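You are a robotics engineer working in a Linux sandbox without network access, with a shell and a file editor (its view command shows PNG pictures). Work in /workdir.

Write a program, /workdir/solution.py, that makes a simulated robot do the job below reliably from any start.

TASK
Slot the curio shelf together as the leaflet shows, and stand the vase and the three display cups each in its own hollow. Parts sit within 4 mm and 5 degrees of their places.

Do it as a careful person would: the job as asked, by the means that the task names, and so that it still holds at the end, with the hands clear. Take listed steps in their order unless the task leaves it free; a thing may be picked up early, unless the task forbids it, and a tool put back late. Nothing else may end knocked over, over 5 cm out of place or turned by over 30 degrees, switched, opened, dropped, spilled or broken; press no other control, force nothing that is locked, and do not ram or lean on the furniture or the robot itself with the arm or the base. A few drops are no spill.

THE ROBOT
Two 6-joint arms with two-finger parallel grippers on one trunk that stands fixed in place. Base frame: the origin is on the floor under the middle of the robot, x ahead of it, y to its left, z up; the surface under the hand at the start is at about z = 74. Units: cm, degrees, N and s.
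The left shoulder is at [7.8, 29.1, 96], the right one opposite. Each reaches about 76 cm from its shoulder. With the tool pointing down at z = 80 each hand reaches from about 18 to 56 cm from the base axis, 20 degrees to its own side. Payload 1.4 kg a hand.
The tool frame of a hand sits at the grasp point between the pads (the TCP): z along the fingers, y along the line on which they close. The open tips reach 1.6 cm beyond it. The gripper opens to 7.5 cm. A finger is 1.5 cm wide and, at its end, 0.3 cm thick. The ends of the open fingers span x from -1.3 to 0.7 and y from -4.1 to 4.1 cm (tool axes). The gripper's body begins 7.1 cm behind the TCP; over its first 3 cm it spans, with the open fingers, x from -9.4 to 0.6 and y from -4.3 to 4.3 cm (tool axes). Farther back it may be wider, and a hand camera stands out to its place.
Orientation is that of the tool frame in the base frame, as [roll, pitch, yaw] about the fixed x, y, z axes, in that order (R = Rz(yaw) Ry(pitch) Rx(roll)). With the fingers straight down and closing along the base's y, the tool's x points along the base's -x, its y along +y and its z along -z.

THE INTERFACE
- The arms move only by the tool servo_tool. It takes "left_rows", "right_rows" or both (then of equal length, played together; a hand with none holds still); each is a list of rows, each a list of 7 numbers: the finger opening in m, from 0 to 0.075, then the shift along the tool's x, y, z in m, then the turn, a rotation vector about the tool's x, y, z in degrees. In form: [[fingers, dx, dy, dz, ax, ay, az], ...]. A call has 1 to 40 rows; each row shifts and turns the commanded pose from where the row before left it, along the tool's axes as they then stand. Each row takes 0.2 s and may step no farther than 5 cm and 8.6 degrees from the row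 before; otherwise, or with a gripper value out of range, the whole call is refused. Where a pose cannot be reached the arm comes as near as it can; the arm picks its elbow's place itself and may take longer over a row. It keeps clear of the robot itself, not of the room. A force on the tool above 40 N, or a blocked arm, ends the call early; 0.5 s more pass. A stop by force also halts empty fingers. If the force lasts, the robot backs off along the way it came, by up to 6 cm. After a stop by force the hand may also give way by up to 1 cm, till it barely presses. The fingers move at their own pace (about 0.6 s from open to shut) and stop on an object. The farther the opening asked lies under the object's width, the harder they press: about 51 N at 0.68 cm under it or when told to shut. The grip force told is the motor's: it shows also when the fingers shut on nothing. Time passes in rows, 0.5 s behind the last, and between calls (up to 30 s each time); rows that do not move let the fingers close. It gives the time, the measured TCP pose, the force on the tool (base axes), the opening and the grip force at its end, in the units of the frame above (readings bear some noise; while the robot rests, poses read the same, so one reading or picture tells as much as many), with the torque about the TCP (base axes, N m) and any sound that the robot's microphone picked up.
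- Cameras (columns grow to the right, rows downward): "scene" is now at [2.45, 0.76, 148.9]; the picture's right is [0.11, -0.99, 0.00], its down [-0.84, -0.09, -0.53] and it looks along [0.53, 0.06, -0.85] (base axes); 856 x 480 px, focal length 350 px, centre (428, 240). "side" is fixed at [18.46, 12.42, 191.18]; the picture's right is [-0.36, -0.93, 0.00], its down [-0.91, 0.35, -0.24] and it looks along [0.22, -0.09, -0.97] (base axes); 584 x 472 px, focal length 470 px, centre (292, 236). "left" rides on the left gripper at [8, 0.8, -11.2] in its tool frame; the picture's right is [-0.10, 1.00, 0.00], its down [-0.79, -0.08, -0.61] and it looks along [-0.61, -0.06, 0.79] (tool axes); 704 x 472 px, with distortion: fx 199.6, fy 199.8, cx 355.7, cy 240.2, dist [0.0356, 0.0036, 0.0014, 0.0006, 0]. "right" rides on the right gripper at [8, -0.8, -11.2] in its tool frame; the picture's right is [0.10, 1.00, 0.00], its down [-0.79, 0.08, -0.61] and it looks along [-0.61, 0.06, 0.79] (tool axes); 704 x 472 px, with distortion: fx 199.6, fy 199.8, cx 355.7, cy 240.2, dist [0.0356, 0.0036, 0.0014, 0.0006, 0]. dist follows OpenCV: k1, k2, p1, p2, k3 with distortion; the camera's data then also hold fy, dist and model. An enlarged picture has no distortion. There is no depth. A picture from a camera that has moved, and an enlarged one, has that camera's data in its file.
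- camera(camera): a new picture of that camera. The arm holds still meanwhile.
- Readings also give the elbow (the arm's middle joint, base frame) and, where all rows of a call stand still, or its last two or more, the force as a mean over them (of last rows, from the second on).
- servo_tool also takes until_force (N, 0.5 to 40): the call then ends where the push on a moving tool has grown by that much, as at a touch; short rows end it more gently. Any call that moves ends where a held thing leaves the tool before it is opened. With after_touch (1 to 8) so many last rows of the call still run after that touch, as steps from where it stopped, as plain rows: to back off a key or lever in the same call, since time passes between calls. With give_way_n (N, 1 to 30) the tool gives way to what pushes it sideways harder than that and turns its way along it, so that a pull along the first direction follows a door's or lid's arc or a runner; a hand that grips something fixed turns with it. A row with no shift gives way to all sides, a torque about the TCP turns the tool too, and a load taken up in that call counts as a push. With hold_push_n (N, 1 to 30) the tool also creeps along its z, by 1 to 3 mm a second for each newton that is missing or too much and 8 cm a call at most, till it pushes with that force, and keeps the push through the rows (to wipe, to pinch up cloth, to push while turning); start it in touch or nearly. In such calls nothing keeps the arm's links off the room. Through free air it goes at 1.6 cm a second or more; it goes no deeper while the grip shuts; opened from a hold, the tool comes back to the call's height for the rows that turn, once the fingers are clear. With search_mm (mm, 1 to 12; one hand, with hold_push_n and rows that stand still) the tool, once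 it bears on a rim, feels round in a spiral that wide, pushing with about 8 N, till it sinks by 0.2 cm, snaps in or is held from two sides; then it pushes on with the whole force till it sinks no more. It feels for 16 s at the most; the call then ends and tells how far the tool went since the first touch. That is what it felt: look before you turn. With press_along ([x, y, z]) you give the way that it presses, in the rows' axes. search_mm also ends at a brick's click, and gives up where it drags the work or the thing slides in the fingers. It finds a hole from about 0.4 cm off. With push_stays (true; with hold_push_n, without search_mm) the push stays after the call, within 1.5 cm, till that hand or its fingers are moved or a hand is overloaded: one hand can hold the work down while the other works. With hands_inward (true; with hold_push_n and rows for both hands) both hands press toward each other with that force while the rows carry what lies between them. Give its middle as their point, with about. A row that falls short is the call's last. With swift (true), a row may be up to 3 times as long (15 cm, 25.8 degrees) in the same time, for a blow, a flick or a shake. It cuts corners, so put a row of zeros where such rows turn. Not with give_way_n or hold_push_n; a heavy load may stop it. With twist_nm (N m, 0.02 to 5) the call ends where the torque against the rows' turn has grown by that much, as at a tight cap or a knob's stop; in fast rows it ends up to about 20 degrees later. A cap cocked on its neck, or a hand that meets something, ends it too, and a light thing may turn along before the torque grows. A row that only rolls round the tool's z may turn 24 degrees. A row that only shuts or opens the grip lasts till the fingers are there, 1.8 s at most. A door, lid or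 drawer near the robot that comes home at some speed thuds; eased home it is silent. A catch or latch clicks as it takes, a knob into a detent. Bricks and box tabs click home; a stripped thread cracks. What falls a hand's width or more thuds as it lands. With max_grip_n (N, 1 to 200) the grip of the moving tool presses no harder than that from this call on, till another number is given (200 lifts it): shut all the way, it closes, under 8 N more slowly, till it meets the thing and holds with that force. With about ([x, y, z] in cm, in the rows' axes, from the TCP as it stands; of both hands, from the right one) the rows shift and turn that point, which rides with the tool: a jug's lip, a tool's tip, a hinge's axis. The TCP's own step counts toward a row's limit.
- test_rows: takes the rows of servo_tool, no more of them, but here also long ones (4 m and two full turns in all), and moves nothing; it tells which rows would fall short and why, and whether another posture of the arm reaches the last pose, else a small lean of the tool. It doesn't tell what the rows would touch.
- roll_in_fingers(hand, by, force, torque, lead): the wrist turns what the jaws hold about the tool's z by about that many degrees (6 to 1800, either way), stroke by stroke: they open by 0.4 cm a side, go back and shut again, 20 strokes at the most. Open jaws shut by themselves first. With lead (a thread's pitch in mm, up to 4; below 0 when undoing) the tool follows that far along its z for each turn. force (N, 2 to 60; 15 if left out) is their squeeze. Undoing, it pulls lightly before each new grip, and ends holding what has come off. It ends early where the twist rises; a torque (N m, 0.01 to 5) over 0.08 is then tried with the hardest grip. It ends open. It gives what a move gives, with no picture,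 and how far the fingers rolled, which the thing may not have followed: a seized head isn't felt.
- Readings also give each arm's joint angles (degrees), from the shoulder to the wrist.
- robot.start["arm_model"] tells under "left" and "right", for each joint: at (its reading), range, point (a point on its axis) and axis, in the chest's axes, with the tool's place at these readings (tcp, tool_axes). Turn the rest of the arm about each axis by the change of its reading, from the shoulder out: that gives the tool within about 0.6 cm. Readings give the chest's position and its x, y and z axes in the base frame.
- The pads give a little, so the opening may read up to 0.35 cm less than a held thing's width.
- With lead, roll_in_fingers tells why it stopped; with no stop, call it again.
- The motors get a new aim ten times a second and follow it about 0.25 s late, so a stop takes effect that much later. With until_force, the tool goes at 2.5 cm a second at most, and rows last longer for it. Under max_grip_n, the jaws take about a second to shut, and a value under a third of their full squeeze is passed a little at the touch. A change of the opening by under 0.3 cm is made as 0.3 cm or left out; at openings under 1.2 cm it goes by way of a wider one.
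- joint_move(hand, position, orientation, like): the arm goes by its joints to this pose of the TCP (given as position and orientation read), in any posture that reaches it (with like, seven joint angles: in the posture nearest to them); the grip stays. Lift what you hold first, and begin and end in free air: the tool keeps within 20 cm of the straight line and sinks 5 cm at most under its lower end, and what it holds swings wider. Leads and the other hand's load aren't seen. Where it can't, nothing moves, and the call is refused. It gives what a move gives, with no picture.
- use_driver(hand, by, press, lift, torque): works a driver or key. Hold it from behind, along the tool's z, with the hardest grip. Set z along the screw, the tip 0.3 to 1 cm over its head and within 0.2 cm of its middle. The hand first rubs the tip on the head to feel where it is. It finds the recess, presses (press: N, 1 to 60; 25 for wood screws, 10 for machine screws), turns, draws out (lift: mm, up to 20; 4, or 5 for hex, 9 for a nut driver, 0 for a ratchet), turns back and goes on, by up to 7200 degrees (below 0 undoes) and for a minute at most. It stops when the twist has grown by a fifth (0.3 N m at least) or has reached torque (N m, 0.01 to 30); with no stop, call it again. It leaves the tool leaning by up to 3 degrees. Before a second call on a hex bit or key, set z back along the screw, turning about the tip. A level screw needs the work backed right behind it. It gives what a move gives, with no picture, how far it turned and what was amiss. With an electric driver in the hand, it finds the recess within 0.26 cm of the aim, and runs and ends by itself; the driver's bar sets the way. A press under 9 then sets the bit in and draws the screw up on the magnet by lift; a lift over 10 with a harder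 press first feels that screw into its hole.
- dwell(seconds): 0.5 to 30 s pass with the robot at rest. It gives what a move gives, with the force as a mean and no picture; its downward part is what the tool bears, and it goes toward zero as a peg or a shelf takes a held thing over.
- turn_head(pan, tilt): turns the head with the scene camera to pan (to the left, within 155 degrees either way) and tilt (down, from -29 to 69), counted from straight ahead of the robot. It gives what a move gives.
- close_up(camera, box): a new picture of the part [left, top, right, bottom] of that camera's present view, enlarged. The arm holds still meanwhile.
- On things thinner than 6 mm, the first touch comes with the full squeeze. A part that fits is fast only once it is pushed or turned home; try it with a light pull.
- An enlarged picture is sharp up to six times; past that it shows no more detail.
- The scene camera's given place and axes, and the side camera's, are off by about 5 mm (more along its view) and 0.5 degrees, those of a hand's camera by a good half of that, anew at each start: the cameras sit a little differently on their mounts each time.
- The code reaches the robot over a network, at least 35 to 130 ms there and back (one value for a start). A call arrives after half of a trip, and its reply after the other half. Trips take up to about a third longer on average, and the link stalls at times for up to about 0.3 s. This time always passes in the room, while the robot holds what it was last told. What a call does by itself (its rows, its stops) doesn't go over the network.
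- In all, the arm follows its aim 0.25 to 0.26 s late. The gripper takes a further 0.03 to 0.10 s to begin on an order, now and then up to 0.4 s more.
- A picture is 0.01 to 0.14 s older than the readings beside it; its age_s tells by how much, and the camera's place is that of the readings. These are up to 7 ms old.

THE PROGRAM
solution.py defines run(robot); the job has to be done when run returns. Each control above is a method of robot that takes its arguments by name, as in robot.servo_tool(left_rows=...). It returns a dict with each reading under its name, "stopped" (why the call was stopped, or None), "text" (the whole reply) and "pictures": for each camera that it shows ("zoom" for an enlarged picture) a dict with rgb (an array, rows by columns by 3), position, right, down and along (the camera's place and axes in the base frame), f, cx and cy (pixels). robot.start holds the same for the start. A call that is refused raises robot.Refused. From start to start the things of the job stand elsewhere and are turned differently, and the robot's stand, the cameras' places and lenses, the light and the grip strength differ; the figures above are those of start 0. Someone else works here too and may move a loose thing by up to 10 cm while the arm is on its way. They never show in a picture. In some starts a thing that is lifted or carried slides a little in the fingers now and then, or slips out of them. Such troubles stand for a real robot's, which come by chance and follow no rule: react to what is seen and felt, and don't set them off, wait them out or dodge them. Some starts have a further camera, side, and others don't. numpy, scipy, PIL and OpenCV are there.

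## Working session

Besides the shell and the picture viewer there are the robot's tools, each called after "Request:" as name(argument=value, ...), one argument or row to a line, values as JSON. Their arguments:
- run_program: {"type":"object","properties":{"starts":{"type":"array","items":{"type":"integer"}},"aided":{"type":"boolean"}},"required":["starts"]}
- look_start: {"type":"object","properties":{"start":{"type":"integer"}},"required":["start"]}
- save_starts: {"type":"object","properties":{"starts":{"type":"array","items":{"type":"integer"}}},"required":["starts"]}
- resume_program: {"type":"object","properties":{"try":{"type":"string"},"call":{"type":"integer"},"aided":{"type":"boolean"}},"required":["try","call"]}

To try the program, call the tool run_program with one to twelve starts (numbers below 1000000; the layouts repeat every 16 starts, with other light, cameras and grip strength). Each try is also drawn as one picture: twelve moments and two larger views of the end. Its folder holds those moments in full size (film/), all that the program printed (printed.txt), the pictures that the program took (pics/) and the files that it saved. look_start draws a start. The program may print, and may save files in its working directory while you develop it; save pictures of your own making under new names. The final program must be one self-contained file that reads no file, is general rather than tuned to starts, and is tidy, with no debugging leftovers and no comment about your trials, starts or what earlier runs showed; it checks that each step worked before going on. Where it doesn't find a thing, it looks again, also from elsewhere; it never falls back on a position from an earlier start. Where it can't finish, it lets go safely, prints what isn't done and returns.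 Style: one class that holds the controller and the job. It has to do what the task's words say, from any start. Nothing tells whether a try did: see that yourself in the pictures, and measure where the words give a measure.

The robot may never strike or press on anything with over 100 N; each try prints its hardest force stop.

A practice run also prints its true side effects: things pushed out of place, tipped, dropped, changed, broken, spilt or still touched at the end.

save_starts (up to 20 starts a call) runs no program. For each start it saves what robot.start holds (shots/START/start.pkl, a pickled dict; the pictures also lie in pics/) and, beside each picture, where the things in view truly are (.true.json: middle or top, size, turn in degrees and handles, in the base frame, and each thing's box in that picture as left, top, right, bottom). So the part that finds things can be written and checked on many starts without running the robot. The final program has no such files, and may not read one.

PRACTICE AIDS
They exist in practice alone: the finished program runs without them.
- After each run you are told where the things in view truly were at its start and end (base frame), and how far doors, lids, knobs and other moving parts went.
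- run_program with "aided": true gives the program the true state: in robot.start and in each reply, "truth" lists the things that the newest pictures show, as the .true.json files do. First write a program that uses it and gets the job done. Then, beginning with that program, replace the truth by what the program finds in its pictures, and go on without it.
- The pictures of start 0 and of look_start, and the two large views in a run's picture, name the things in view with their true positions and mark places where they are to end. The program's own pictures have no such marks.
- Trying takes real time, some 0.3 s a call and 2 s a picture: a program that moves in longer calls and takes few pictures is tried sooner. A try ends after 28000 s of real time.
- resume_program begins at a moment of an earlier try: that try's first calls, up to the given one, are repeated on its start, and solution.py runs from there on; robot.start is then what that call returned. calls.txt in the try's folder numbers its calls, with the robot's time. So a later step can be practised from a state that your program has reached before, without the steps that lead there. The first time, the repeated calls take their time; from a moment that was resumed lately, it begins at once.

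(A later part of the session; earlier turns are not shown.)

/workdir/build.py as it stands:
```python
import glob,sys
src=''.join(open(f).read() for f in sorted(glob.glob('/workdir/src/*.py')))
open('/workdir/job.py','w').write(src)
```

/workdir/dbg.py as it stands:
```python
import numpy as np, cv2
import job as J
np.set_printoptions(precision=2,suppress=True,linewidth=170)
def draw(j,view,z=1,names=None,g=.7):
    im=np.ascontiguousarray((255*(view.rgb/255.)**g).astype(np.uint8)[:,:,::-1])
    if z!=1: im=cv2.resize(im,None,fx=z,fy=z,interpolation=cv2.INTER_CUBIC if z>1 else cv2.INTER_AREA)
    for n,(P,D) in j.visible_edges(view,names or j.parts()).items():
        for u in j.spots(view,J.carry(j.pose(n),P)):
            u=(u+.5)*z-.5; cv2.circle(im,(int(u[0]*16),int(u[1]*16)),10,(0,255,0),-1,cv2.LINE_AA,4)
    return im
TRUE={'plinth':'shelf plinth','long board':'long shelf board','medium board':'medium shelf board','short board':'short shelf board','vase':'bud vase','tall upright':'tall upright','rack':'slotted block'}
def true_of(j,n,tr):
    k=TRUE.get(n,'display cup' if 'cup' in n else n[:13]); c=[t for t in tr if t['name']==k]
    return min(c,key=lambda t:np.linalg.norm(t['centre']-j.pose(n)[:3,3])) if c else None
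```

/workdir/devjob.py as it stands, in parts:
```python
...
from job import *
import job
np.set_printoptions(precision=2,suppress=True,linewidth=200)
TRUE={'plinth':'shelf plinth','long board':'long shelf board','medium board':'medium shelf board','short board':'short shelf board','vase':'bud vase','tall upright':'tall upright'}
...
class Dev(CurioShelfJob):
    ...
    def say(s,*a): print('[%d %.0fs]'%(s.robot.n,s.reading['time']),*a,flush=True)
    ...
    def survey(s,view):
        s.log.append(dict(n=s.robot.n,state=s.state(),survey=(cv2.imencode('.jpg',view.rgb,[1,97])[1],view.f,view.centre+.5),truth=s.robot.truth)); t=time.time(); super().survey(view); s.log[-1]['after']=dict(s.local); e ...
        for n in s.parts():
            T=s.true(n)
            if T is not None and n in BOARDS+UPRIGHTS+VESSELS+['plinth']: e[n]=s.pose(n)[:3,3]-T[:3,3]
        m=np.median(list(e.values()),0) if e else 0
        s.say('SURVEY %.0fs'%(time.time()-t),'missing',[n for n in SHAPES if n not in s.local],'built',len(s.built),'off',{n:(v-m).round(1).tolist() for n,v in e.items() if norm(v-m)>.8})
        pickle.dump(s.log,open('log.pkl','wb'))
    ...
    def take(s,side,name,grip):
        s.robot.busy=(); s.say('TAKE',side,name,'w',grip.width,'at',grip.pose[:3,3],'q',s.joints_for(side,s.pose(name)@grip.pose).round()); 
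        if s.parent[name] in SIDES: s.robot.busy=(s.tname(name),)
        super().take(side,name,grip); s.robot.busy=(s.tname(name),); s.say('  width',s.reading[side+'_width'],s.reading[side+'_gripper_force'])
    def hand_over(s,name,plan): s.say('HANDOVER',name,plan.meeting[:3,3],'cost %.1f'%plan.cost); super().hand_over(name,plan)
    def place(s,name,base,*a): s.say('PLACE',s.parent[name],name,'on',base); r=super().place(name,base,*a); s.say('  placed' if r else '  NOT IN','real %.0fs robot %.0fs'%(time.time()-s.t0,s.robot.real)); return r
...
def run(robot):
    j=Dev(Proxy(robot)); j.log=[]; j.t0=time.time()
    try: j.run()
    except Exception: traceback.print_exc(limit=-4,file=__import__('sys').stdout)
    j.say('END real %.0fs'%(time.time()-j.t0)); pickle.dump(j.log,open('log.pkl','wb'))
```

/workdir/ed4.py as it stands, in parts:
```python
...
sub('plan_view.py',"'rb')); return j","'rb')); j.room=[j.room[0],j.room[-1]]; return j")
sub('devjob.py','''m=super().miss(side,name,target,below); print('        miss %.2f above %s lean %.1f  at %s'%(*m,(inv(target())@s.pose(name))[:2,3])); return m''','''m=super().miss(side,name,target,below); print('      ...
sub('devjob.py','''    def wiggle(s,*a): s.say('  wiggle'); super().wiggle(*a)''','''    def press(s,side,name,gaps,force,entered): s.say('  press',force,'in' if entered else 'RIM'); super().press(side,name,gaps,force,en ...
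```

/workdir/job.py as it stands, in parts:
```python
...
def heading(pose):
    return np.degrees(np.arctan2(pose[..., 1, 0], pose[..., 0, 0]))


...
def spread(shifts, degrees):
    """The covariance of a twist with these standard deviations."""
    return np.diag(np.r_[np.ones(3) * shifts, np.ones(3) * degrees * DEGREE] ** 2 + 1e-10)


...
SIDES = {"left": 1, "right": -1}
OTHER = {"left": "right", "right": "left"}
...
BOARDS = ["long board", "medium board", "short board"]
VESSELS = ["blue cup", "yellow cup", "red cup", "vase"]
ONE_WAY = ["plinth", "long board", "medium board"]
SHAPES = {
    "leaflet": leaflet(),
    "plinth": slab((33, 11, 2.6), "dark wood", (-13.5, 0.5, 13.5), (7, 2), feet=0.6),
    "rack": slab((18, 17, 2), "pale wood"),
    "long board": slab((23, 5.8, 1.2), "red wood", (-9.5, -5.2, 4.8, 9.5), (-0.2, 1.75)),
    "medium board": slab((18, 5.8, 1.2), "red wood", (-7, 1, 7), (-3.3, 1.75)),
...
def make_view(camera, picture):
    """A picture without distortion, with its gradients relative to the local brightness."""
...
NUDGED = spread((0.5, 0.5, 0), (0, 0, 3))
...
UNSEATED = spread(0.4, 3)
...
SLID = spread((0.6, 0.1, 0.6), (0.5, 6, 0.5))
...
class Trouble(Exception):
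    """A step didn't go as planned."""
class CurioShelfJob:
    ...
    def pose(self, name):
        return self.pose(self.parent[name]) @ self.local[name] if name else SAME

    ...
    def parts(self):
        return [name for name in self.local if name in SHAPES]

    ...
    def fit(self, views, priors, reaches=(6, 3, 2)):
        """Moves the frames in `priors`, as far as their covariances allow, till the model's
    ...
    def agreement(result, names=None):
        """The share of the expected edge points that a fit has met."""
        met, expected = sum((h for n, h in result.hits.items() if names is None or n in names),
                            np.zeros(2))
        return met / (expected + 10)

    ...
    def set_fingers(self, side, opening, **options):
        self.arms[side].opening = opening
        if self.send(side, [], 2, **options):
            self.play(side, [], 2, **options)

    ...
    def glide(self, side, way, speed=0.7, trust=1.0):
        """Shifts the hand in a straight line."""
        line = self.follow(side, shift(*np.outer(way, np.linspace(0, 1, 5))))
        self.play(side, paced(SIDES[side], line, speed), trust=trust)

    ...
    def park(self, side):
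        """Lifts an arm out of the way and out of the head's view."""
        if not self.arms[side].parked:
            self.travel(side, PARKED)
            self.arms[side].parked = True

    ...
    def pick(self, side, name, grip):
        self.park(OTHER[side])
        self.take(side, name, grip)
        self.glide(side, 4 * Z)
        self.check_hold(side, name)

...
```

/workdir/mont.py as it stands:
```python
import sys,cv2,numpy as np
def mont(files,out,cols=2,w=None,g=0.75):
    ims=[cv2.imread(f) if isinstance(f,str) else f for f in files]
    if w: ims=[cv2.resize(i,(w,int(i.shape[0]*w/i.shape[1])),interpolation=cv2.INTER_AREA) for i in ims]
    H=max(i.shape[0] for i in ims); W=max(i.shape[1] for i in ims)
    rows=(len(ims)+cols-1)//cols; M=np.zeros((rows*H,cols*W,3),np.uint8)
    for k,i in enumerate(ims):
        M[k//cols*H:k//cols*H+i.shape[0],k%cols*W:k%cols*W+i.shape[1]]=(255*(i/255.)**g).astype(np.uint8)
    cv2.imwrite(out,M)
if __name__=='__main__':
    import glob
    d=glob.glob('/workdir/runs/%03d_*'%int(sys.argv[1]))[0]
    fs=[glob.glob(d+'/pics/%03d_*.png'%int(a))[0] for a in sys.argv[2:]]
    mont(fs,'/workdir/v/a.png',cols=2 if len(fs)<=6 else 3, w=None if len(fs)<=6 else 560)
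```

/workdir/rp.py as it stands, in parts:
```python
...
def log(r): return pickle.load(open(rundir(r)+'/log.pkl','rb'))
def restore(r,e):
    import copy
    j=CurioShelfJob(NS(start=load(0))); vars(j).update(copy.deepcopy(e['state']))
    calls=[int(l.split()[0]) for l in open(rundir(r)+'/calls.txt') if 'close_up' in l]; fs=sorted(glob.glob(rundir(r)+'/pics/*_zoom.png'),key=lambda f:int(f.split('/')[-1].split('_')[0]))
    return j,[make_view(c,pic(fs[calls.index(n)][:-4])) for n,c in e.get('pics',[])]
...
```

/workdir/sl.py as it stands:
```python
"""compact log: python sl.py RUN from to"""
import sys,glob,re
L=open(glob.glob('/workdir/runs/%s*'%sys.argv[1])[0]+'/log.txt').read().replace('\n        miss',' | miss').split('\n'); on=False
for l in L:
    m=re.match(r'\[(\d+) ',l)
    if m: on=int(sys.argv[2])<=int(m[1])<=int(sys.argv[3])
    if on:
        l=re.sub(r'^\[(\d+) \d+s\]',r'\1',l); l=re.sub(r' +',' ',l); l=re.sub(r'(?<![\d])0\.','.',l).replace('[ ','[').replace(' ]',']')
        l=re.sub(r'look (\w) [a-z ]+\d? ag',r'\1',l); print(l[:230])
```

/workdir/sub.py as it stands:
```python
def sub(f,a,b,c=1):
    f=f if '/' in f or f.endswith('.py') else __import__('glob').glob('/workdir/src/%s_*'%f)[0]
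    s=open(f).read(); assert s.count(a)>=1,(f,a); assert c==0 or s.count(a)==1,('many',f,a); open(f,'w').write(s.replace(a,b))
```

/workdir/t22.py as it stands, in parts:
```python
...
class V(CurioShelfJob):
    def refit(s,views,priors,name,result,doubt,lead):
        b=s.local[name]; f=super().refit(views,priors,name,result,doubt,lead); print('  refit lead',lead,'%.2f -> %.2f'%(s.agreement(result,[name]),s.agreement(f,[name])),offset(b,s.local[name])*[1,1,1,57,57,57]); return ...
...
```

```bash
cd /workdir; python sl.py 024_start88 6 24 | cut -c1-200; python rp.py 024_start88 14 18; cp v/a.png v/b.png;  python rp.py 024_start85 96 98; python -c "
import cv2,numpy as np
cv2.imwrite('v/a.png',np.vstack([cv2.imread('v/b.png'),cv2.imread('v/a.png')]))"
```

```text
8 SURVEY 18s missing [] built 0 off {}
8 TAKE left short upright 4 w 1.2 at [. .52 2.1] q [56. 57. 67. 35. 136. 61.]
10 l .89/.85 hand [1.38 1.41 -.57] 3.0° part [.01 .03 .] .1°
12 l .70/.78 hand [-.05 -.01 -.1] .1° part [.03 . .01] .1°
14 l .71/.78 hand [.03 -.03 .12] .2° part [-.01 -. .] .0°
16 l .00/.78 hand [-.01 -.06 -.08] .5° part [. . .] .0°
18 l .00/.78 hand [-.01 -.03 -.02] .1° part [. . .] .0°
 ** call 19 short upright at [45.8 -16.1 79.] -77.0 nearest known [45.6 -15.3 79.]
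19 width 1.12 58.1
 ** call 20 tall upright at [47.1 -21.8 82.6] -78.0 nearest known [47.1 -21.1 82.6]
21 l .82/.79 hand [.1 .1 -.22] .1° part [-.06 -.03 .04] 1.8°
21 PLACE left short upright 4 on plinth
24 l .76/.91 hand [.5 -1.08 .1] 1.6° part [-.02 .01 .02] .6° err [.02 -.15 .09] yaw -1.0 | miss 1.56 above [4.49 4.5] lean 1.6 at [.1 -1.55]
24 watch right
```

View /workdir/v/a.png

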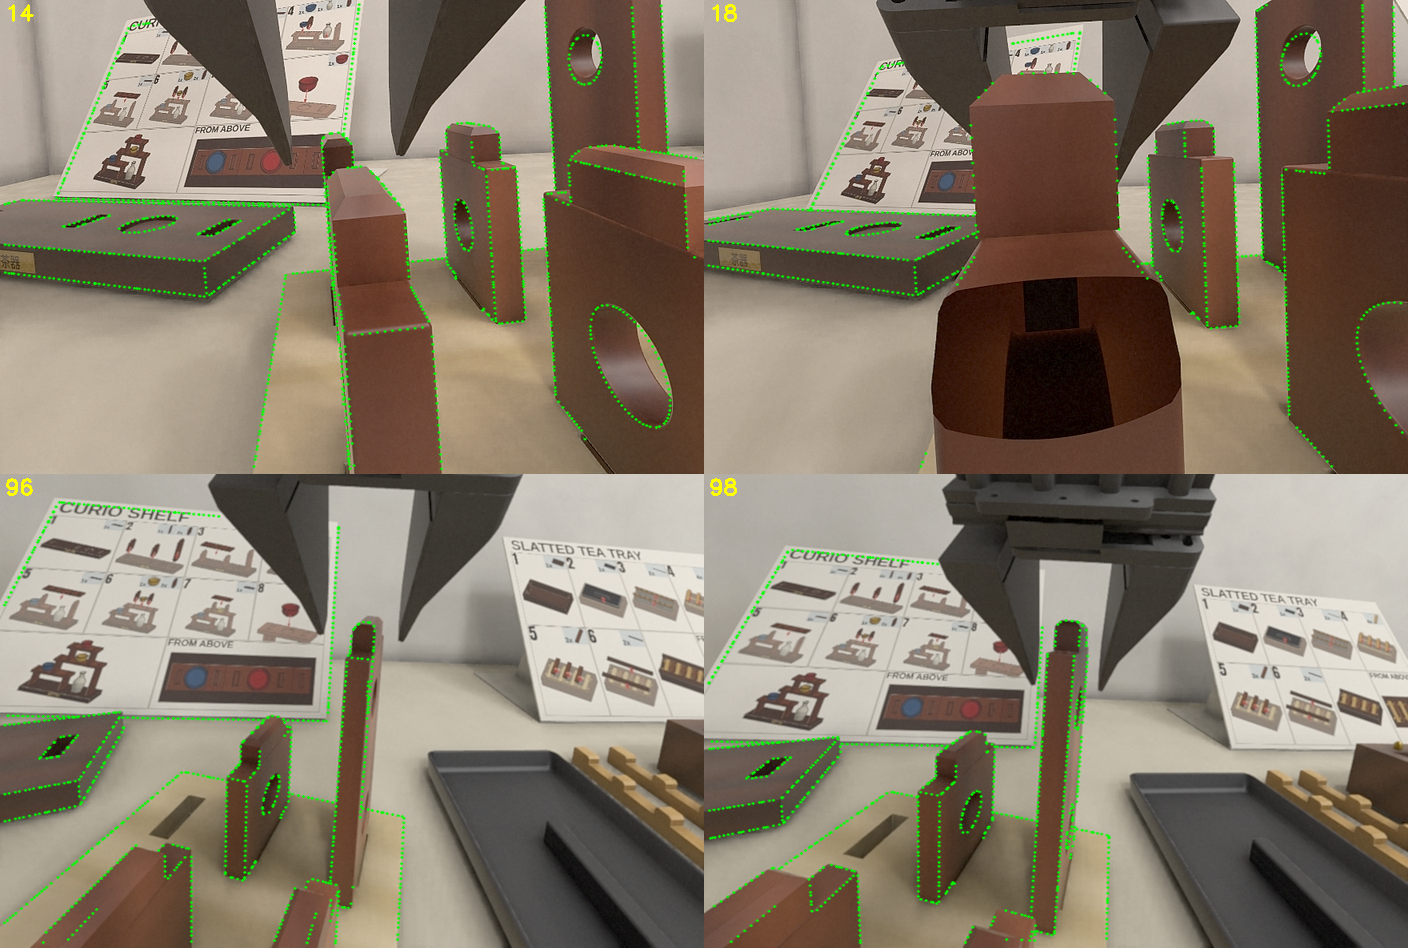

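```bash
cd /workdir; cat > ed7.py <<'EOF'
from sub import sub
sub('h','''        held = self.parent[name] in SIDES
        wider = SLID if held else UNSEATED if self.parent[name] else NUDGED
        for gain, enough in ((1, 0.85 if held else 0.65), (5, 0.55)):
            if self.agreement(result, [name]) < enough:
                result = self.refit(views, {**priors, name: priors[name] + wider / 9}, name, result,
                                    gain * wider, 0.1)
''','''        result = self.pursue(views, priors, "rack" if self.parent[name] == "rack" else name, result)
''')
sub('h','''    def centre_camera(''','''    def pursue(self, views, priors, name, result):
        """Seeks a part ever farther off, as long as the pictures agree poorly with it."""
        held = self.parent[name] in SIDES
        wider = SLID if held else UNSEATED if self.parent[name] else NUDGED
        searches = [(wider, 0.85 if held else 0.65), (5 * wider, 0.55)]
        if name in BOARDS:
            lengthwise = np.r_[4 * self.local[name][:3, 0], 0, 0, 0]
            searches.append((wider + np.outer(lengthwise, lengthwise), 0.66))
        for doubt, enough in searches:
            if self.agreement(result, [name]) < enough:
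                result = self.refit(views, {**priors, name: priors[name] + wider / 9}, name, result, doubt, 0.1)
        return result

    def centre_camera(''')
EOF
python ed7.py; python build.py; cat t22.py; grep -n "^21[3-6] " runs/024_start74/calls.txt | cut -c1-200; python sl.py 024_start74 210 240 | cut -c1-150
```

```text
from rp import *
r=sys.argv[1]
class V(CurioShelfJob):
    def refit(s,views,priors,name,result,doubt,lead):
        b=s.local[name]; f=super().refit(views,priors,name,result,doubt,lead); print('  refit lead',lead,'%.2f -> %.2f'%(s.agreement(result,[name]),s.agreement(f,[name])),offset(b,s.local[name])*[1,1,1,57,57,57]); return f
for e in log(r):
    if 'pics' in e and str(e['n']) in sys.argv[2:]:
        j,views=restore(r,e); j.__class__=V; print(e['n'],j.local[e['args'][1]][:3,3],j.local[e['args'][0]+' camera'][:3,3]); j.observe(views,*e['args'][:2])
213:213 437.7 s close_up
214:214 440.3 s servo_tool
215:215 443.7 s servo_tool
216:216 445.1 s servo_tool
211 l .78/.79 hand [-.07 . .11] .2° part [-.02 .02 -.] .0°
213 l .64/.72 hand [-.08 -.18 -.06] .5° part [.01 -.01 -.] .0°
214 width 2.6 17.2
 !! call 215 ['stopped in row 9 (left hand): the held thing left the tool; the commanded pose is now the measured one'] [-9.7, 46.1, .0, 78.7, 7.6, 92
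Setback: the left arm stopped: stopped in row 9 (left hand): the held thing left the tool; the commanded pose is now the measured one.
222 SURVEY 2s missing [] built 5 off {}
222 TAKE left vase w 2.6 at [-.55 -.46 4.74] q [-5. 51. 75. 12. 116. 24.]
224 l .82/.86 hand [.22 -.5 -.07] .9° part [-.02 -.04 -.08] .2°
226 l .80/.82 hand [-.01 . -.02] .0° part [.02 -. -.06] .2°
228 l .76/.77 hand [-.01 -.16 .01] .3° part [.01 -.01 -.03] .0°
229 width 2.6 18.7
231 l .81/.83 hand [-. .08 -.21] .7° part [-.02 .18 .02] .5°
231 PLACE left vase on plinth
234 l .80/.84 hand [-.3 -.04 -.03] .8° part [-.04 -.03 .1] .6° err [-.02 -.07 -.02] | miss .50 above [3.88 3.88] lean .6 at [-.5 -.07]
234 watch right
236 r .68/.76 hand [-.29 .45 .16] .2° part [-.01 . .02] .6°
240 l .81/.83 hand [.03 -.01 .01] .1° part [.01 . .02] .3° err [.06 -.02 -.08] | miss .07 above [.92 .92] lean .4 at [.06 .02]
```

```bash
cd /workdir; cat > cfg.py <<'EOF'
DROP=0.0; KINDS=''; STEPS_MAX=99; HEIGHT=(1.2,3.5)
EOF
cat > ed8.py <<'EOF'
from sub import sub
sub('devjob.py','''    def hand_over(s,name,plan):''','''    def pick(s,side,name,grip):
        if name in s.dropped or not any(k in name for k in cfg.KINDS.split(',')) or s.luck.random()>=cfg.DROP: return super().pick(side,name,grip)
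        s.dropped.add(name); s.park(OTHER[side]); s.take(side,name,grip); h=s.luck.uniform(*cfg.HEIGHT); s.glide(side,h*Z); s.say('DROP',name,'%.1f'%h)
        s.set_fingers(side,min(grip.width+.8,7.5)); s.glide(side,1.5*Z); s.robot.busy=(); raise Trouble('test drop')
    def holds(s,side): return super().holds(side) and s.arms[side].opening==0
    def ready_steps(s): return [k for k in super().ready_steps() if k<cfg.STEPS_MAX]
    def hand_over(s,name,plan):''')
sub('devjob.py','j.log=[];','j.log=[]; j.dropped=set(); j.luck=np.random.default_rng(int(abs(robot.start["left_position"][0])*1e4)+int(robot.start["pictures"]["scene"]["rgb"].sum()));')
sub('devjob.py','import job\n','import job,cfg\n')
EOF
python ed8.py; echo "DROP=1.0; KINDS='upright'; STEPS_MAX=3; HEIGHT=(1.5,3.5)" > cfg.py; python t22.py 024_start83 287 294; python seq.py 022_start52 | tail -1
```

```text
287 [35.75  5.3  74.6 ] [  8.    -0.91 -11.2 ]
  refit lead 0.1 0.14 -> 0.55 [-1.67  0.63 -0.    0.   -0.   -0.17]
  refit lead 0.1 0.55 -> 0.88 [ 0.83  4.64  0.   -0.   -0.   -0.14]
294 [ 3.79 -0.01  0.32] [  8.    -0.91 -11.2 ]
  refit lead 0.1 0.62 -> 0.62 [0. 0. 0. 0. 0. 0.]
  refit lead 0.1 0.62 -> 0.91 [-4.53  0.02  1.23  0.18  0.77 -0.17]
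022_start52{'left': 0.23, 'right': -0.33} 14 mean [-0.06  0.    0.    0.73] rms [0.09 0.05 0.05] >.2: 0
```

Request:
run_program(
  starts=[96,97,99,101],
  aided=true,
)

```text
start 96: the program ran to its end; ended at 571 s after 263 calls; force stops 0; side effects: none; picture: runs/025_start96/film.png
truly, at the start (base frame, cm): shelf plinth middle [55.1, 16.6, 75.3], turned -93.0 degrees; short upright middle [44.3, -11.9, 79.0], turned -84.0 degrees; short upright middle [44.9, -17.8, 79.0], turned -84.0 degrees; short upright middle [45.5, -23.8, 79.0], turned -84.0 degrees; short upright middle [53.9, -10.9, 79.0], turned -84.0 degrees; short upright middle [54.5, -16.9, 79.0], turned -84.0 degrees; tall upright middle [55.1, -22.8, 82.6], turned -84.0 degrees; medium shelf board middle [31.5, 29.3, 74.6], turned -85.0 degrees; display cup middle [50.7, 42.1, 75.5], turned 132.0 degrees; long shelf board middle [41.9, 14.9, 74.6], turned -97.0 degrees; display cup middle [66.2, 53.4, 75.5], turned 97.0 degrees; short shelf board middle [32.9, -7.0, 74.6], turned -66.0 degrees; display cup middle [40.0, 46.5, 75.5], turned 42.0 degrees; bud vase middle [64.1, 42.1, 78.8], turned 5.0 degrees; notched bearer middle [46.5, -47.2, 75.0], turned 0.0 degrees; drip pan middle [46.5, -36.5, 75.1], turned 0.0 degrees
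truly, at the end (base frame, cm): shelf plinth middle [55.1, 16.6, 75.3], turned -93.0 degrees; short upright middle [55.7, 30.0, 79.6], turned -93.0 degrees; short upright middle [44.9, -17.8, 79.0], turned -84.0 degrees; short upright middle [45.5, -23.8, 79.0], turned -84.0 degrees; short upright middle [55.1, 16.0, 79.6], turned -93.0 degrees; short upright middle [54.4, -16.8, 79.0], turned -84.0 degrees; tall upright middle [63.6, -21.8, 78.1], turned -83.0 degrees; medium shelf board middle [31.5, 29.3, 74.6], turned -85.0 degrees; display cup middle [50.7, 42.1, 75.5], turned 132.0 degrees; long shelf board middle [41.9, 14.9, 74.6], turned -97.0 degrees; display cup middle [66.2, 53.4, 75.5], turned 97.0 degrees; short shelf board middle [32.9, -7.0, 74.6], turned -66.0 degrees; display cup middle [40.0, 46.5, 75.5], turned 42.0 degrees; bud vase middle [64.1, 42.1, 78.8], turned 5.0 degrees
Setback: the tall upright is nowhere to be seen.
[263 571s] SURVEY 3s missing ['tall upright'] built 2 off {}
Not in place: tall upright, medium board, blue cup, vase, short upright, long board, yellow cup, short upright, short upright, short board, red cup
[263 571s] END real 627s

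start 97: the program ran to its end; ended at 568 s after 259 calls; force stops 0; side effects: none; picture: runs/025_start97/film.png
truly, at the start (base frame, cm): shelf plinth middle [56.6, 3.7, 75.3], turned -99.0 degrees; short upright middle [35.7, -18.7, 79.0], turned -91.0 degrees; short upright middle [35.6, -24.7, 79.0], turned -91.0 degrees; short upright middle [35.6, -30.7, 79.0], turned -91.0 degrees; short upright middle [45.3, -18.8, 79.0], turned -91.0 degrees; short upright middle [45.2, -24.8, 79.0], turned -91.0 degrees; tall upright middle [45.2, -30.8, 82.6], turned -91.0 degrees; medium shelf board middle [31.1, 14.6, 74.6], turned -93.0 degrees; display cup middle [31.3, 37.8, 75.5], turned 71.0 degrees; long shelf board middle [40.7, 6.9, 74.6], turned -92.0 degrees; display cup middle [41.1, 35.1, 75.5], turned 78.0 degrees; short shelf board middle [32.5, -6.6, 74.6], turned -89.0 degrees; display cup middle [59.4, 34.4, 75.5], turned -121.0 degrees; bud vase middle [49.6, 30.0, 78.8], turned 106.0 degrees; slotted block middle [40.4, -24.8, 75.0], turned -91.0 degrees; drip pan middle [46.5, -46.5, 75.1], turned 0.0 degrees
truly, at the end (base frame, cm): shelf plinth middle [56.6, 3.7, 75.3], turned -99.0 degrees; short upright middle [35.7, -18.9, 79.0], turned -91.0 degrees; short upright middle [35.6, -24.9, 79.0], turned -91.0 degrees; short upright middle [35.5, -30.9, 79.0], turned -91.0 degrees; short upright middle [58.8, 17.0, 79.6], turned -99.0 degrees; short upright middle [56.5, 3.2, 79.6], turned -100.0 degrees; tall upright middle [54.1, -31.4, 78.0], turned -92.0 degrees; medium shelf board middle [31.1, 14.6, 74.6], turned -93.0 degrees; display cup middle [31.3, 37.8, 75.5], turned 71.0 degrees; long shelf board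 middle [40.7, 6.9, 74.6], turned -92.0 degrees; display cup middle [41.1, 35.1, 75.5], turned 78.0 degrees; short shelf board middle [32.5, -6.6, 74.6], turned -89.0 degrees; display cup middle [59.4, 34.4, 75.5], turned -121.0 degrees; bud vase middle [49.6, 30.0, 78.8], turned 106.0 degrees
Setback: the tall upright is nowhere to be seen.
[259 568s] SURVEY 2s missing ['tall upright'] built 2 off {}
Not in place: tall upright, medium board, blue cup, vase, short upright, long board, yellow cup, short upright, short upright, short board, red cup
[259 568s] END real 616s

start 99: the program ran to its end; ended at 806 s after 357 calls; force stops 0; side effects: none; picture: runs/025_start99/film.png
truly, at the start (base frame, cm): shelf plinth middle [52.2, 2.6, 75.3], turned -88.0 degrees; short upright middle [41.3, -19.8, 79.0], turned -100.0 degrees; short upright middle [40.3, -25.7, 79.0], turned -100.0 degrees; short upright middle [39.3, -31.6, 79.0], turned -100.0 degrees; short upright middle [50.8, -21.4, 79.0], turned -100.0 degrees; short upright middle [49.8, -27.3, 79.0], turned -100.0 degrees; tall upright middle [48.8, -33.2, 82.6], turned -100.0 degrees; medium shelf board middle [25.7, 19.0, 74.6], turned -98.0 degrees; display cup middle [53.7, 26.5, 75.5], turned -76.0 degrees; long shelf board middle [36.3, 5.8, 74.6], turned -100.0 degrees; display cup middle [50.9, 42.6, 75.5], turned 112.0 degrees; short shelf board middle [24.9, -7.8, 74.6], turned -96.0 degrees; display cup middle [30.4, 34.4, 75.5], turned 47.0 degrees; bud vase middle [70.8, 38.8, 78.8], turned 83.0 degrees; drip pan middle [41.5, -46.5, 75.1], turned 0.0 degrees; notched bearer middle [41.5, -57.2, 75.0], turned 0.0 degrees
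truly, at the end (base frame, cm): shelf plinth middle [52.2, 2.6, 75.3], turned -88.0 degrees; short upright middle [38.4, -20.6, 78.5], turned -95.0 degrees; short upright middle [38.1, -24.4, 79.1], turned -95.0 degrees; short upright middle [52.3, 2.1, 79.6], turned -89.0 degrees; short upright middle [51.8, 16.1, 79.6], turned -88.0 degrees; short upright middle [47.8, -24.3, 79.0], turned -94.0 degrees; tall upright middle [52.7, -10.9, 83.2], turned -89.0 degrees; medium shelf board middle [25.7, 19.0, 74.6], turned -98.0 degrees; display cup middle [53.7, 26.5, 75.5], turned -76.0 degrees; long shelf board middle [36.3, 5.8, 74.6], turned -100.0 degrees; display cup middle [50.9, 42.6, 75.5], turned 112.0 degrees; short shelf board middle [24.9, -7.8, 74.6], turned -96.0 degrees; display cup middle [30.4, 34.4, 75.5], turned 47.0 degrees; bud vase middle [70.8, 38.8, 78.8], turned 83.0 degrees
[351 795s]   placed real 876s robot 637s
[357 805s] SURVEY 5s missing [] built 3 off {}
Not in place: medium board, blue cup, vase, short upright, long board, yellow cup, short upright, short upright, short board, red cup
[357 805s] END real 890s

start 101: the program ran to its end; ended at 618 s after 279 calls; force stops 0; side effects: none; picture: runs/025_start101/film.png
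truly, at the start (base frame, cm): shelf plinth middle [56.0, 5.5, 75.3], turned -72.0 degrees; short upright middle [44.0, -17.4, 79.0], turned -107.0 degrees; short upright middle [42.3, -23.2, 79.0], turned -107.0 degrees; short upright middle [40.5, -28.9, 79.0], turned -107.0 degrees; short upright middle [53.2, -20.2, 79.0], turned -107.0 degrees; short upright middle [51.5, -25.9, 79.0], turned -107.0 degrees; tall upright middle [49.7, -31.7, 82.6], turned -107.0 degrees; medium shelf board middle [37.0, 27.0, 74.6], turned 106.0 degrees; display cup middle [63.6, 29.2, 75.5], turned -159.0 degrees; long shelf board middle [40.9, 3.5, 74.6], turned -89.0 degrees; display cup middle [49.0, 29.9, 75.5], turned 29.0 degrees; short shelf board middle [32.1, -2.3, 74.6], turned -91.0 degrees; display cup middle [55.6, 41.0, 75.5], turned -172.0 degrees; bud vase middle [33.5, 41.7, 78.8], turned 50.0 degrees; slotted block middle [46.9, -24.6, 75.0], turned -107.0 degrees; drip pan middle [46.5, -46.5, 75.1], turned 0.0 degrees
truly, at the end (base frame, cm): shelf plinth middle [56.0, 5.5, 75.3], turned -72.0 degrees; short upright middle [51.7, 18.3, 79.6], turned -72.0 degrees; short upright middle [42.3, -23.1, 79.0], turned -107.0 degrees; short upright middle [40.5, -28.9, 79.0], turned -107.0 degrees; short upright middle [56.2, 5.0, 79.6], turned -72.0 degrees; short upright middle [51.5, -25.9, 79.0], turned -107.0 degrees; tall upright middle [58.6, -34.3, 78.0], turned -106.0 degrees; medium shelf board middle [37.0, 27.0, 74.6], turned 106.0 degrees; display cup middle [63.6, 29.2, 75.5], turned -159.0 degrees; long shelf board middle [40.9, 3.5, 74.6], turned -89.0 degrees; display cup middle [49.0, 29.9, 75.5], turned 29.0 degrees; short shelf board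 middle [32.1, -2.3, 74.6], turned -91.0 degrees; display cup middle [55.6, 41.0, 75.5], turned -172.0 degrees; bud vase middle [33.5, 41.7, 78.8], turned 50.0 degrees
Setback: the tall upright isn't where it was.
[279 618s] SURVEY 6s missing ['tall upright'] built 2 off {'long board': [-3.0, 20.6, 0.0], 'medium board': [3.9, -26.0, 0.0]}
Not in place: tall upright, medium board, blue cup, vase, short upright, long board, yellow cup, short upright, short upright, short board, red cup
[279 618s] END real 695s
```

```bash
cd /workdir; python ev2.py 025 | cut -c1-1500; python - <<'EOF'
import cv2,glob,numpy as np
from mont import mont
ims=[cv2.imread(sorted(glob.glob('/workdir/runs/025_start%d/film/*'%s))[-1]) for s in (96,97,99,101)]
print(ims[0].shape); mont(ims,'/workdir/v/a.png',cols=2,g=1)
EOF
```

```text
== 101 8 S built 0 off {long board: [-3.0, 20.6, 0.0], medium board: [3.9, -26.0, 0.0]}; 16(TL u1) DROP u1 1.9; 16 Setback: test drop.; 25 S built 0 off {long board: [-3.0, 20.6, 0.0], medium board: [3.9, -26.0, 0.0]}; 63(PR u1) S built 1 off {long board: [-3.0, 20.6, 0.0], medium board: [3.9, -26.0, 0.0]}; 71(TR u2) DROP u2 3.2; 71 Setback: test drop.; 80 S built 1 off {long board: [-3.0, 20.6, 0.0], medium board: [3.9, -26.0, -0.0], u2: [-1.0, 0.3, 1.4]}; 88(TR u2) Setback: the u2 isnt where it was.; 95 S built 1 off {long board: [-3.0, 20.6, 0.0], medium board: [3.9, -26.0, -0.0], u2: [-0.8, 0.3, 1.3]}; 101(TR u2) Setback: the u2 isnt where it was.; 108 S built 1 off {long board: [-3.0, 20.6, 0.0], medium board: [3.9, -26.0, -0.0], u2: [-1.4, 0.5, 1.0]}; 152(PR u2) S built 2 off {long board: [-3.0, 20.6, 0.0], medium board: [3.9, -26.0, -0.0]}; 160(TR tall upR) DROP tall upright 2.9; 160 Setback: test drop.; 169 S missing [tall upright] built 2 off {long board: [-3.0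, 20.6, 0.0], medium board: [3.9, -26.0, 0.0]}; 169 Setback: the tall upright is nowhere to be seen.; 189 S missing [tall upright] built 2 off {long board: [-3.0, 20.6, 0.0], medium board: [3.9, -26.0, 0.0]}; 200(TR tall upR) Setback: the tall upright isnt where it was.; 207 S missing [tall upright] built 2 off {long board: [-3.0, 20.6, 0.0], medium board: [3.9, -26.0, 0.0]}; 218(TR tall upR) Setback: the tall upright isnt where it was.; 225 S missing [tall upright] built 2 off {long board: [-3.0, 20.6, 0.0], m
== 96 18(TL u5) DROP u5 2.3; 18 Setback: test drop.; 75(TL u4) DROP u4 1.9; 75 Setback: test drop.; 84 S built 1; 134(TR tall upR) DROP tall upright 2.7; 134 Setback: test drop.; 143 S missing [tall upright] built 2; 143 Setback: the tall upright is nowhere to be seen.; 163 S missing [tall upright] built 2; 163 Setback: the tall upright is nowhere to be seen.; 183 S missing [tall upright] built 2; 183 Setback: the tall upright is nowhere to be seen.; 203 S missing [tall upright] built 2; 203 Setback: the tall upright is nowhere to be seen.; 223 S missing [tall upright] built 2; 223 Setback: the tall upright is nowhere to be seen.; 243 S missing [tall upright] built 2; 243 Setback: the tall upright is nowhere to be seen.; 263 S missing [tall upright] built 2; 263 Not in place: tall upright, medium board, blue cup, vase, short upright, long board, yellow cup, short upright, short upright, short board, red cup
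== 97 16(TL u4) DROP u4 3.1; 16 Setback: test drop.; 75(TR u2) DROP u2 3.1; 75 Setback: test drop.; 84 S built 1; 130(TR tall upR) DROP tall upright 2.3; 130 Setback: test drop.; 139 S missing [tall upright] built 2; 139 Setback: the tall upright is nowhere to be seen.; 159 S missing [tall upright] built 2; 159 Setback: the tall upright is nowhere to be seen.; 179 S missing [tall upright] built 2; 179 Setback: the tall upright is nowhere to be seen.; 199 S missing [tall upright] built 2; 199 Setback: the tall upright is nowhere to be seen.; 219 S missing [tall upright] built 2; 219 Setback: the tall upright is nowhere to be seen.; 239 S missing [tall upright] built 2; 239 Setback: the tall upright is nowhere to be seen.; 259 S missing [tall upright] built 2; 259 Not in place: tall upright, medium board, blue cup, vase, short upright, long board, yellow cup, short upright, short upright, short board, red cup
== 99 16(TL u5) DROP u5 3.5; 16 Setback: test drop.; 16 ** call 19 uat [41.1 -20 80.3] -100.0 nearest known [41.1 -19.3 80.6]; 16 ** call 20 uat [41.2 -22.7 78.6] -104.0 nearest known [41.3 -19.8 79 ]; 16 ** call 20 uat [40.2 -26.5 79.1] -100.0 nearest known [40.3 -25.7 79 ]; 25 S missing [u3, u5] built 0; 48(TR u4) DROP u4 2.0; 48 Setback: test drop.; 57 S missing [u5] built 0; 78(TL u4) ** call 79 tall upright at [48.5 -32.5 82.6] -98.0 nearest known [48.8 -33.2 82.6]; 78 ** call 79 slotted block at [44.6 -25.9 75 ] -98.0 nearest known [45 -26.5 75 ]; 80(PL u4) ** call 81 tall upright at [47 -32 82.6] -99.0 nearest known [48.5 -32.5 82.6]; 80 ** call 81 slotted block at [43.4 -23.9 75 ] -99.0 nearest known [44.6 -25.9 75 ]; 110 S missing [u5] built 1 off {u3: [-0.3, 0.2, 0.8]}; 131(TR u2) Setback: the u2 isnt where it was.; 148(TR u3) DROP u3 3.1; 148 Setback: test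 drop.; 157 S built 1 off {u3: [-0.7, 0.4, 1.2]}; 161(TR u3) Setback: the u3 isnt where it was.; 168 S built 1 off {u3: [0.7, -0.3, -0.6]}; 211(PR u5) S missing [u1] built 2 off {u3: [0.7, -0.4, -0.6]}; 219(TR tall upR) DROP tall upright 3.2; 219 Setback: test drop.; 228 S missing [tall upright, u1] built 2 off {u3: [0.8, -0.4, -0.7]}; 228 Setback: the tall upright is nowhere to be seen.; 248 S missing [tall upright, u1] built 2 off {u3: [0.8, -0.4, -0.7]}; 259(TR tall upR) Setback: the tall upright isnt where it was.; 266 S missing [tall upright, u1] built 2 off {u3: [0.8, -0.4, -0.7]}; 277(TR tall upR) Setback: 
(400, 640, 3)
```

View /workdir/v/a.png

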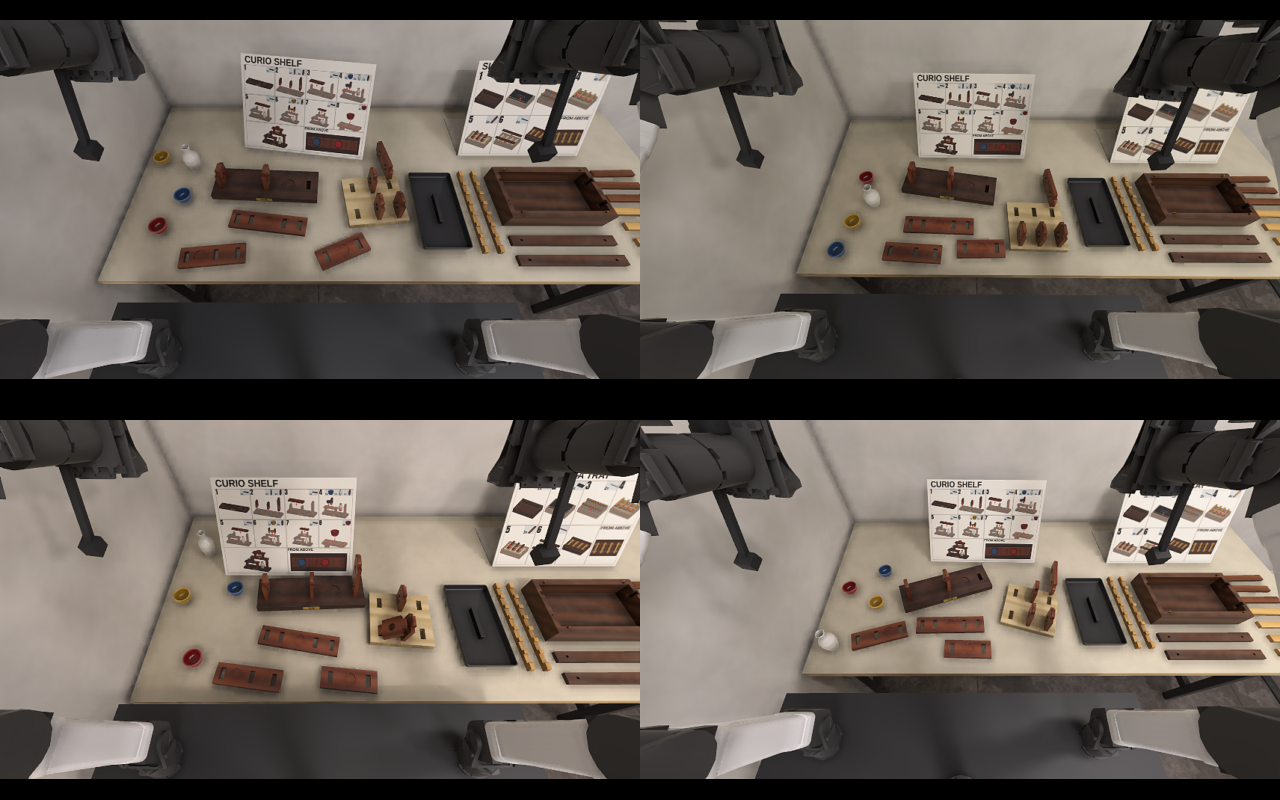

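```bash
cd /workdir; cat t25.py; cat ts.py | head -40; ls shots | tr '\n' ' '
```

```text
"""replay surveys: python t25.py RUN n.. -> v/a.png crop"""
from rp import *
r=sys.argv[1]; ims=[]
class V(CurioShelfJob):
    def refit(s,views,priors,name,result,doubt,lead):
        b=s.local[name]; f=super().refit(views,priors,name,result,doubt,lead); print('  refit',name,'%.2f -> %.2f'%(s.agreement(result,[name]),s.agreement(f,[name])),offset(b,s.local[name])*[1,1,1,57,57,57]); return f
    def lose(s,n): print('  lose',n); super().lose(n)
for e in log(r):
    if 'survey' in e and str(e['n']) in sys.argv[2:]:
        j,_=restore(r,e); j.__class__=V; jp,fo,c=e['survey']; v=make_view('scene',dict(rgb=cv2.imdecode(jp,1),f=fo,cx=c[0],cy=c[1]))
        res=j.fit([v],{'scene':HEAD_PLAY,**{n:j.prior(n) for n in j.parts()}}); print(e['n'],{n[:7]:'%.2f/%d'%(j.agreement(res,[n]),res.hits.get(n,(0,0))[1]) for n in j.built.values()})
        j.survey(v); print('  built',len(j.built),'strays',list(j.strays),'missing',[n for n in SHAPES if n not in j.local])
        c=j.spots(v,j.pose('plinth')[None,:3,3]+[0,0,10])[0]*1.5; ims.append(cv2.getRectSubPix(overlay(j,v,z=1.5),(800,600),(round(c[0]),round(c[1]))))
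mont(ims,'v/a.png',cols=2,g=1)
import sys,time,pickle,glob; exec(open('build.py').read())
from dbg import *; from job import *; from tl import pano; from lib0 import load,truth; from mont import mont
from types import SimpleNamespace as NS
def surveyed(s):
    p,_=pano(s); st=load(s-16); L=pickle.load(open(glob.glob(f'runs/01[01]_start{s}/log.pkl')[0],'rb')); st.update(L[0]['read'])
    j=CurioShelfJob(NS(start=st)); j.put('scene',picture_pose(p)); j.scene_doubt=spread((.5,.5,1),.5)
    v=make_view('scene',p); j.survey(v); return j,v
if __name__=='__main__':
  ims=[]
  for s in map(int,sys.argv[1:]):
    t0=time.time(); j,v=surveyed(s); t0=time.time()-t0; tr=truth(s-16)
    r=j.fit([v],{'scene':spread(0,0)},(2,)); out=[]
    E={n:(j.pose(n)[:3,3]-true_of(j,n,tr)['centre'],(heading(j.pose(n))-true_of(j,n,tr)['yaw']+180)%360-180) for n in j.parts() if true_of(j,n,tr)}
    m=np.median([e[0] for e in E.values()],0)
    bad=[(n,(e[0]-m).round(1).tolist(),round(e[1])) for n,e in E.items() if norm(e[0]-m)>.6 or (n in('plinth','long board','medium board') and abs(e[1])>2)]
    print(s,'%.0fs'%t0,'off',m[:2],'wall %.1f'%(j.room[2][1][1]-25),'missing',[n for n in SHAPES if n not in j.local],'bad',bad,' '.join('%s%.2f'%(n[0],j.agreement(r,[n])) for n in j.parts()))
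    ims.append(draw(j,v,.5)); pickle.dump((j.local,j.parent,j.room,j.bare),open(f'v/model{s}.pkl','wb'))
  mont(ims,'v/a.png',g=1,cols=2)
0 1 10 11 12 13 14 15 2 3 4 5 6 7 8 9 
```

```bash
cd /workdir; cat > t37.py <<'EOF'
"""replay first surveys of runs with several seeds: python t37.py [-v] [-nSEEDS] RUN.."""
from rp import *
import time
from devjob import TRUE
V='-v' in sys.argv; NSEED=int(([a[2:] for a in sys.argv if a.startswith('-n')]+[1])[0])
class J(CurioShelfJob):
    def best_fit(s,views,priors,name,starts):
        if V and name in BOARDS+['plinth']:
            b=dict(s.local); out=[]
            for st in starts:
                s.local={**b,name:st}; r=s.fit(views,priors); out.append('%s %.0f: %.2f'%(s.local[name][:2,3].round(1),heading(s.local[name]),s.agreement(r,[name])))
            s.local=b; print('  ',name,'; '.join(out))
        return super().best_fit(views,priors,name,starts)
for d in [d for a in sys.argv[1:] if a[0]!='-' for d in sorted(glob.glob('/workdir/runs/%s*'%a))]:
    r=d.split('/')[-1]; e=[e for e in log(r) if 'survey' in e][0]; out=[]
    for seed in range(NSEED):
        j,_=restore(r,e); j.__class__=J; jp,fo,c=e['survey']; v=make_view('scene',dict(rgb=cv2.imdecode(jp,1),f=fo,cx=c[0],cy=c[1])); j.rng=np.random.default_rng(seed); t=time.time(); j.survey(v); t=time.time()-t
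        E={}
        for n in j.parts():
            c=[t for t in e['truth'] if t['name']==TRUE.get(n,'display cup' if 'cup' in n else n[:13])]
            if c and n!='leaflet': k=min(c,key=lambda t:norm(t['centre']-j.pose(n)[:3,3])); E[n]=(j.pose(n)[:3,3]-k['centre'],(heading(j.pose(n))-k.get('yaw',0)+180)%360-180)
        m=np.median([x[0] for x in E.values()],0); res=j.fit([v],{'scene':spread(0,0)},(2,))
        bad=[(n,(x[0]-m).round(1).tolist(),round(x[1])) for n,x in E.items() if norm(x[0]-m)>.7 or (n in ONE_WAY and abs(x[1])>3)]
        miss=[n for n in SHAPES if n not in j.local]
        if bad or miss or V: out.append('seed %d missing %s bad %s'%(seed,miss,bad))
    print(r[-9:],'%.0fs'%t,'ag',' '.join('%.2f'%j.agreement(res,[n]) for n in ['plinth']+BOARDS+VESSELS+['rack']),*out,flush=True)
EOF
OMP_NUM_THREADS=1 python t37.py -v 025_start101
```

```text
   plinth [55.4  5.2] 109: 0.77; [55.4  5.2] -71: 0.96; [54.3  8.7] 109: 0.47; [55.   6.4] 109: 0.52; [54.3  8.6] -71: 0.47; [54.3  8.7] -71: 0.48; [57.4 -0.7] 109: 0.44; [57.1  0.3] -71: 0.46; [57.2 -0.2] -71: 0.43
   long board [37.2 24.4] 106: 0.54; [37.4 23.8] 106: 0.52; [37.5 23.4] -74: 0.52; [35.8 29.2] 106: 0.48; [36.  28.5] -74: 0.46; [37.2 24.4] 106: 0.54; [37.2 24.4] -74: 0.49
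   medium board [40.4  0.7] 91: 0.53; [40.4  0.1] -89: 0.59; [40.3  6.7] 91: 0.56; [40.3  5.8] -89: 0.56; [40.3  9.4] -89: 0.44; [40.4  0.7] 91: 0.54; [40.5 -2.5] 91: 0.43; [40.4  0.1] -89: 0.59
   short board [31.6 -2.6] 89: 0.89; [31.6 -2.6] 89: 0.89; [31.7 -0.3] 89: 0.36; [31.6 -2.6] 89: 0.89
   plinth [55.4  5.2] -72: 0.95; [55.4  5.2] 108: 0.76
   long board [37.2 24.4] 106: 0.53; [37.2 24.4] -74: 0.49; [37.1 24.7] -74: 0.48
   medium board [40.4  0.1] -89: 0.59; [40.4  0.7] 91: 0.54
   plinth [55.4  5.2] -72: 0.95; [55.4  5.2] 108: 0.76
   long board [37.2 24.4] 106: 0.53; [37.2 24.4] -74: 0.49
   medium board [40.4  0.1] -89: 0.59; [40.4  0.7] 91: 0.54
_start101 10s ag 0.95 0.53 0.58 0.88 0.81 0.82 0.84 0.81 0.82 seed 0 missing [] bad [('long board', [-3.2, 21.2, 0.0], -165), ('medium board', [3.9, -26.6, 0.0], 165)]
```

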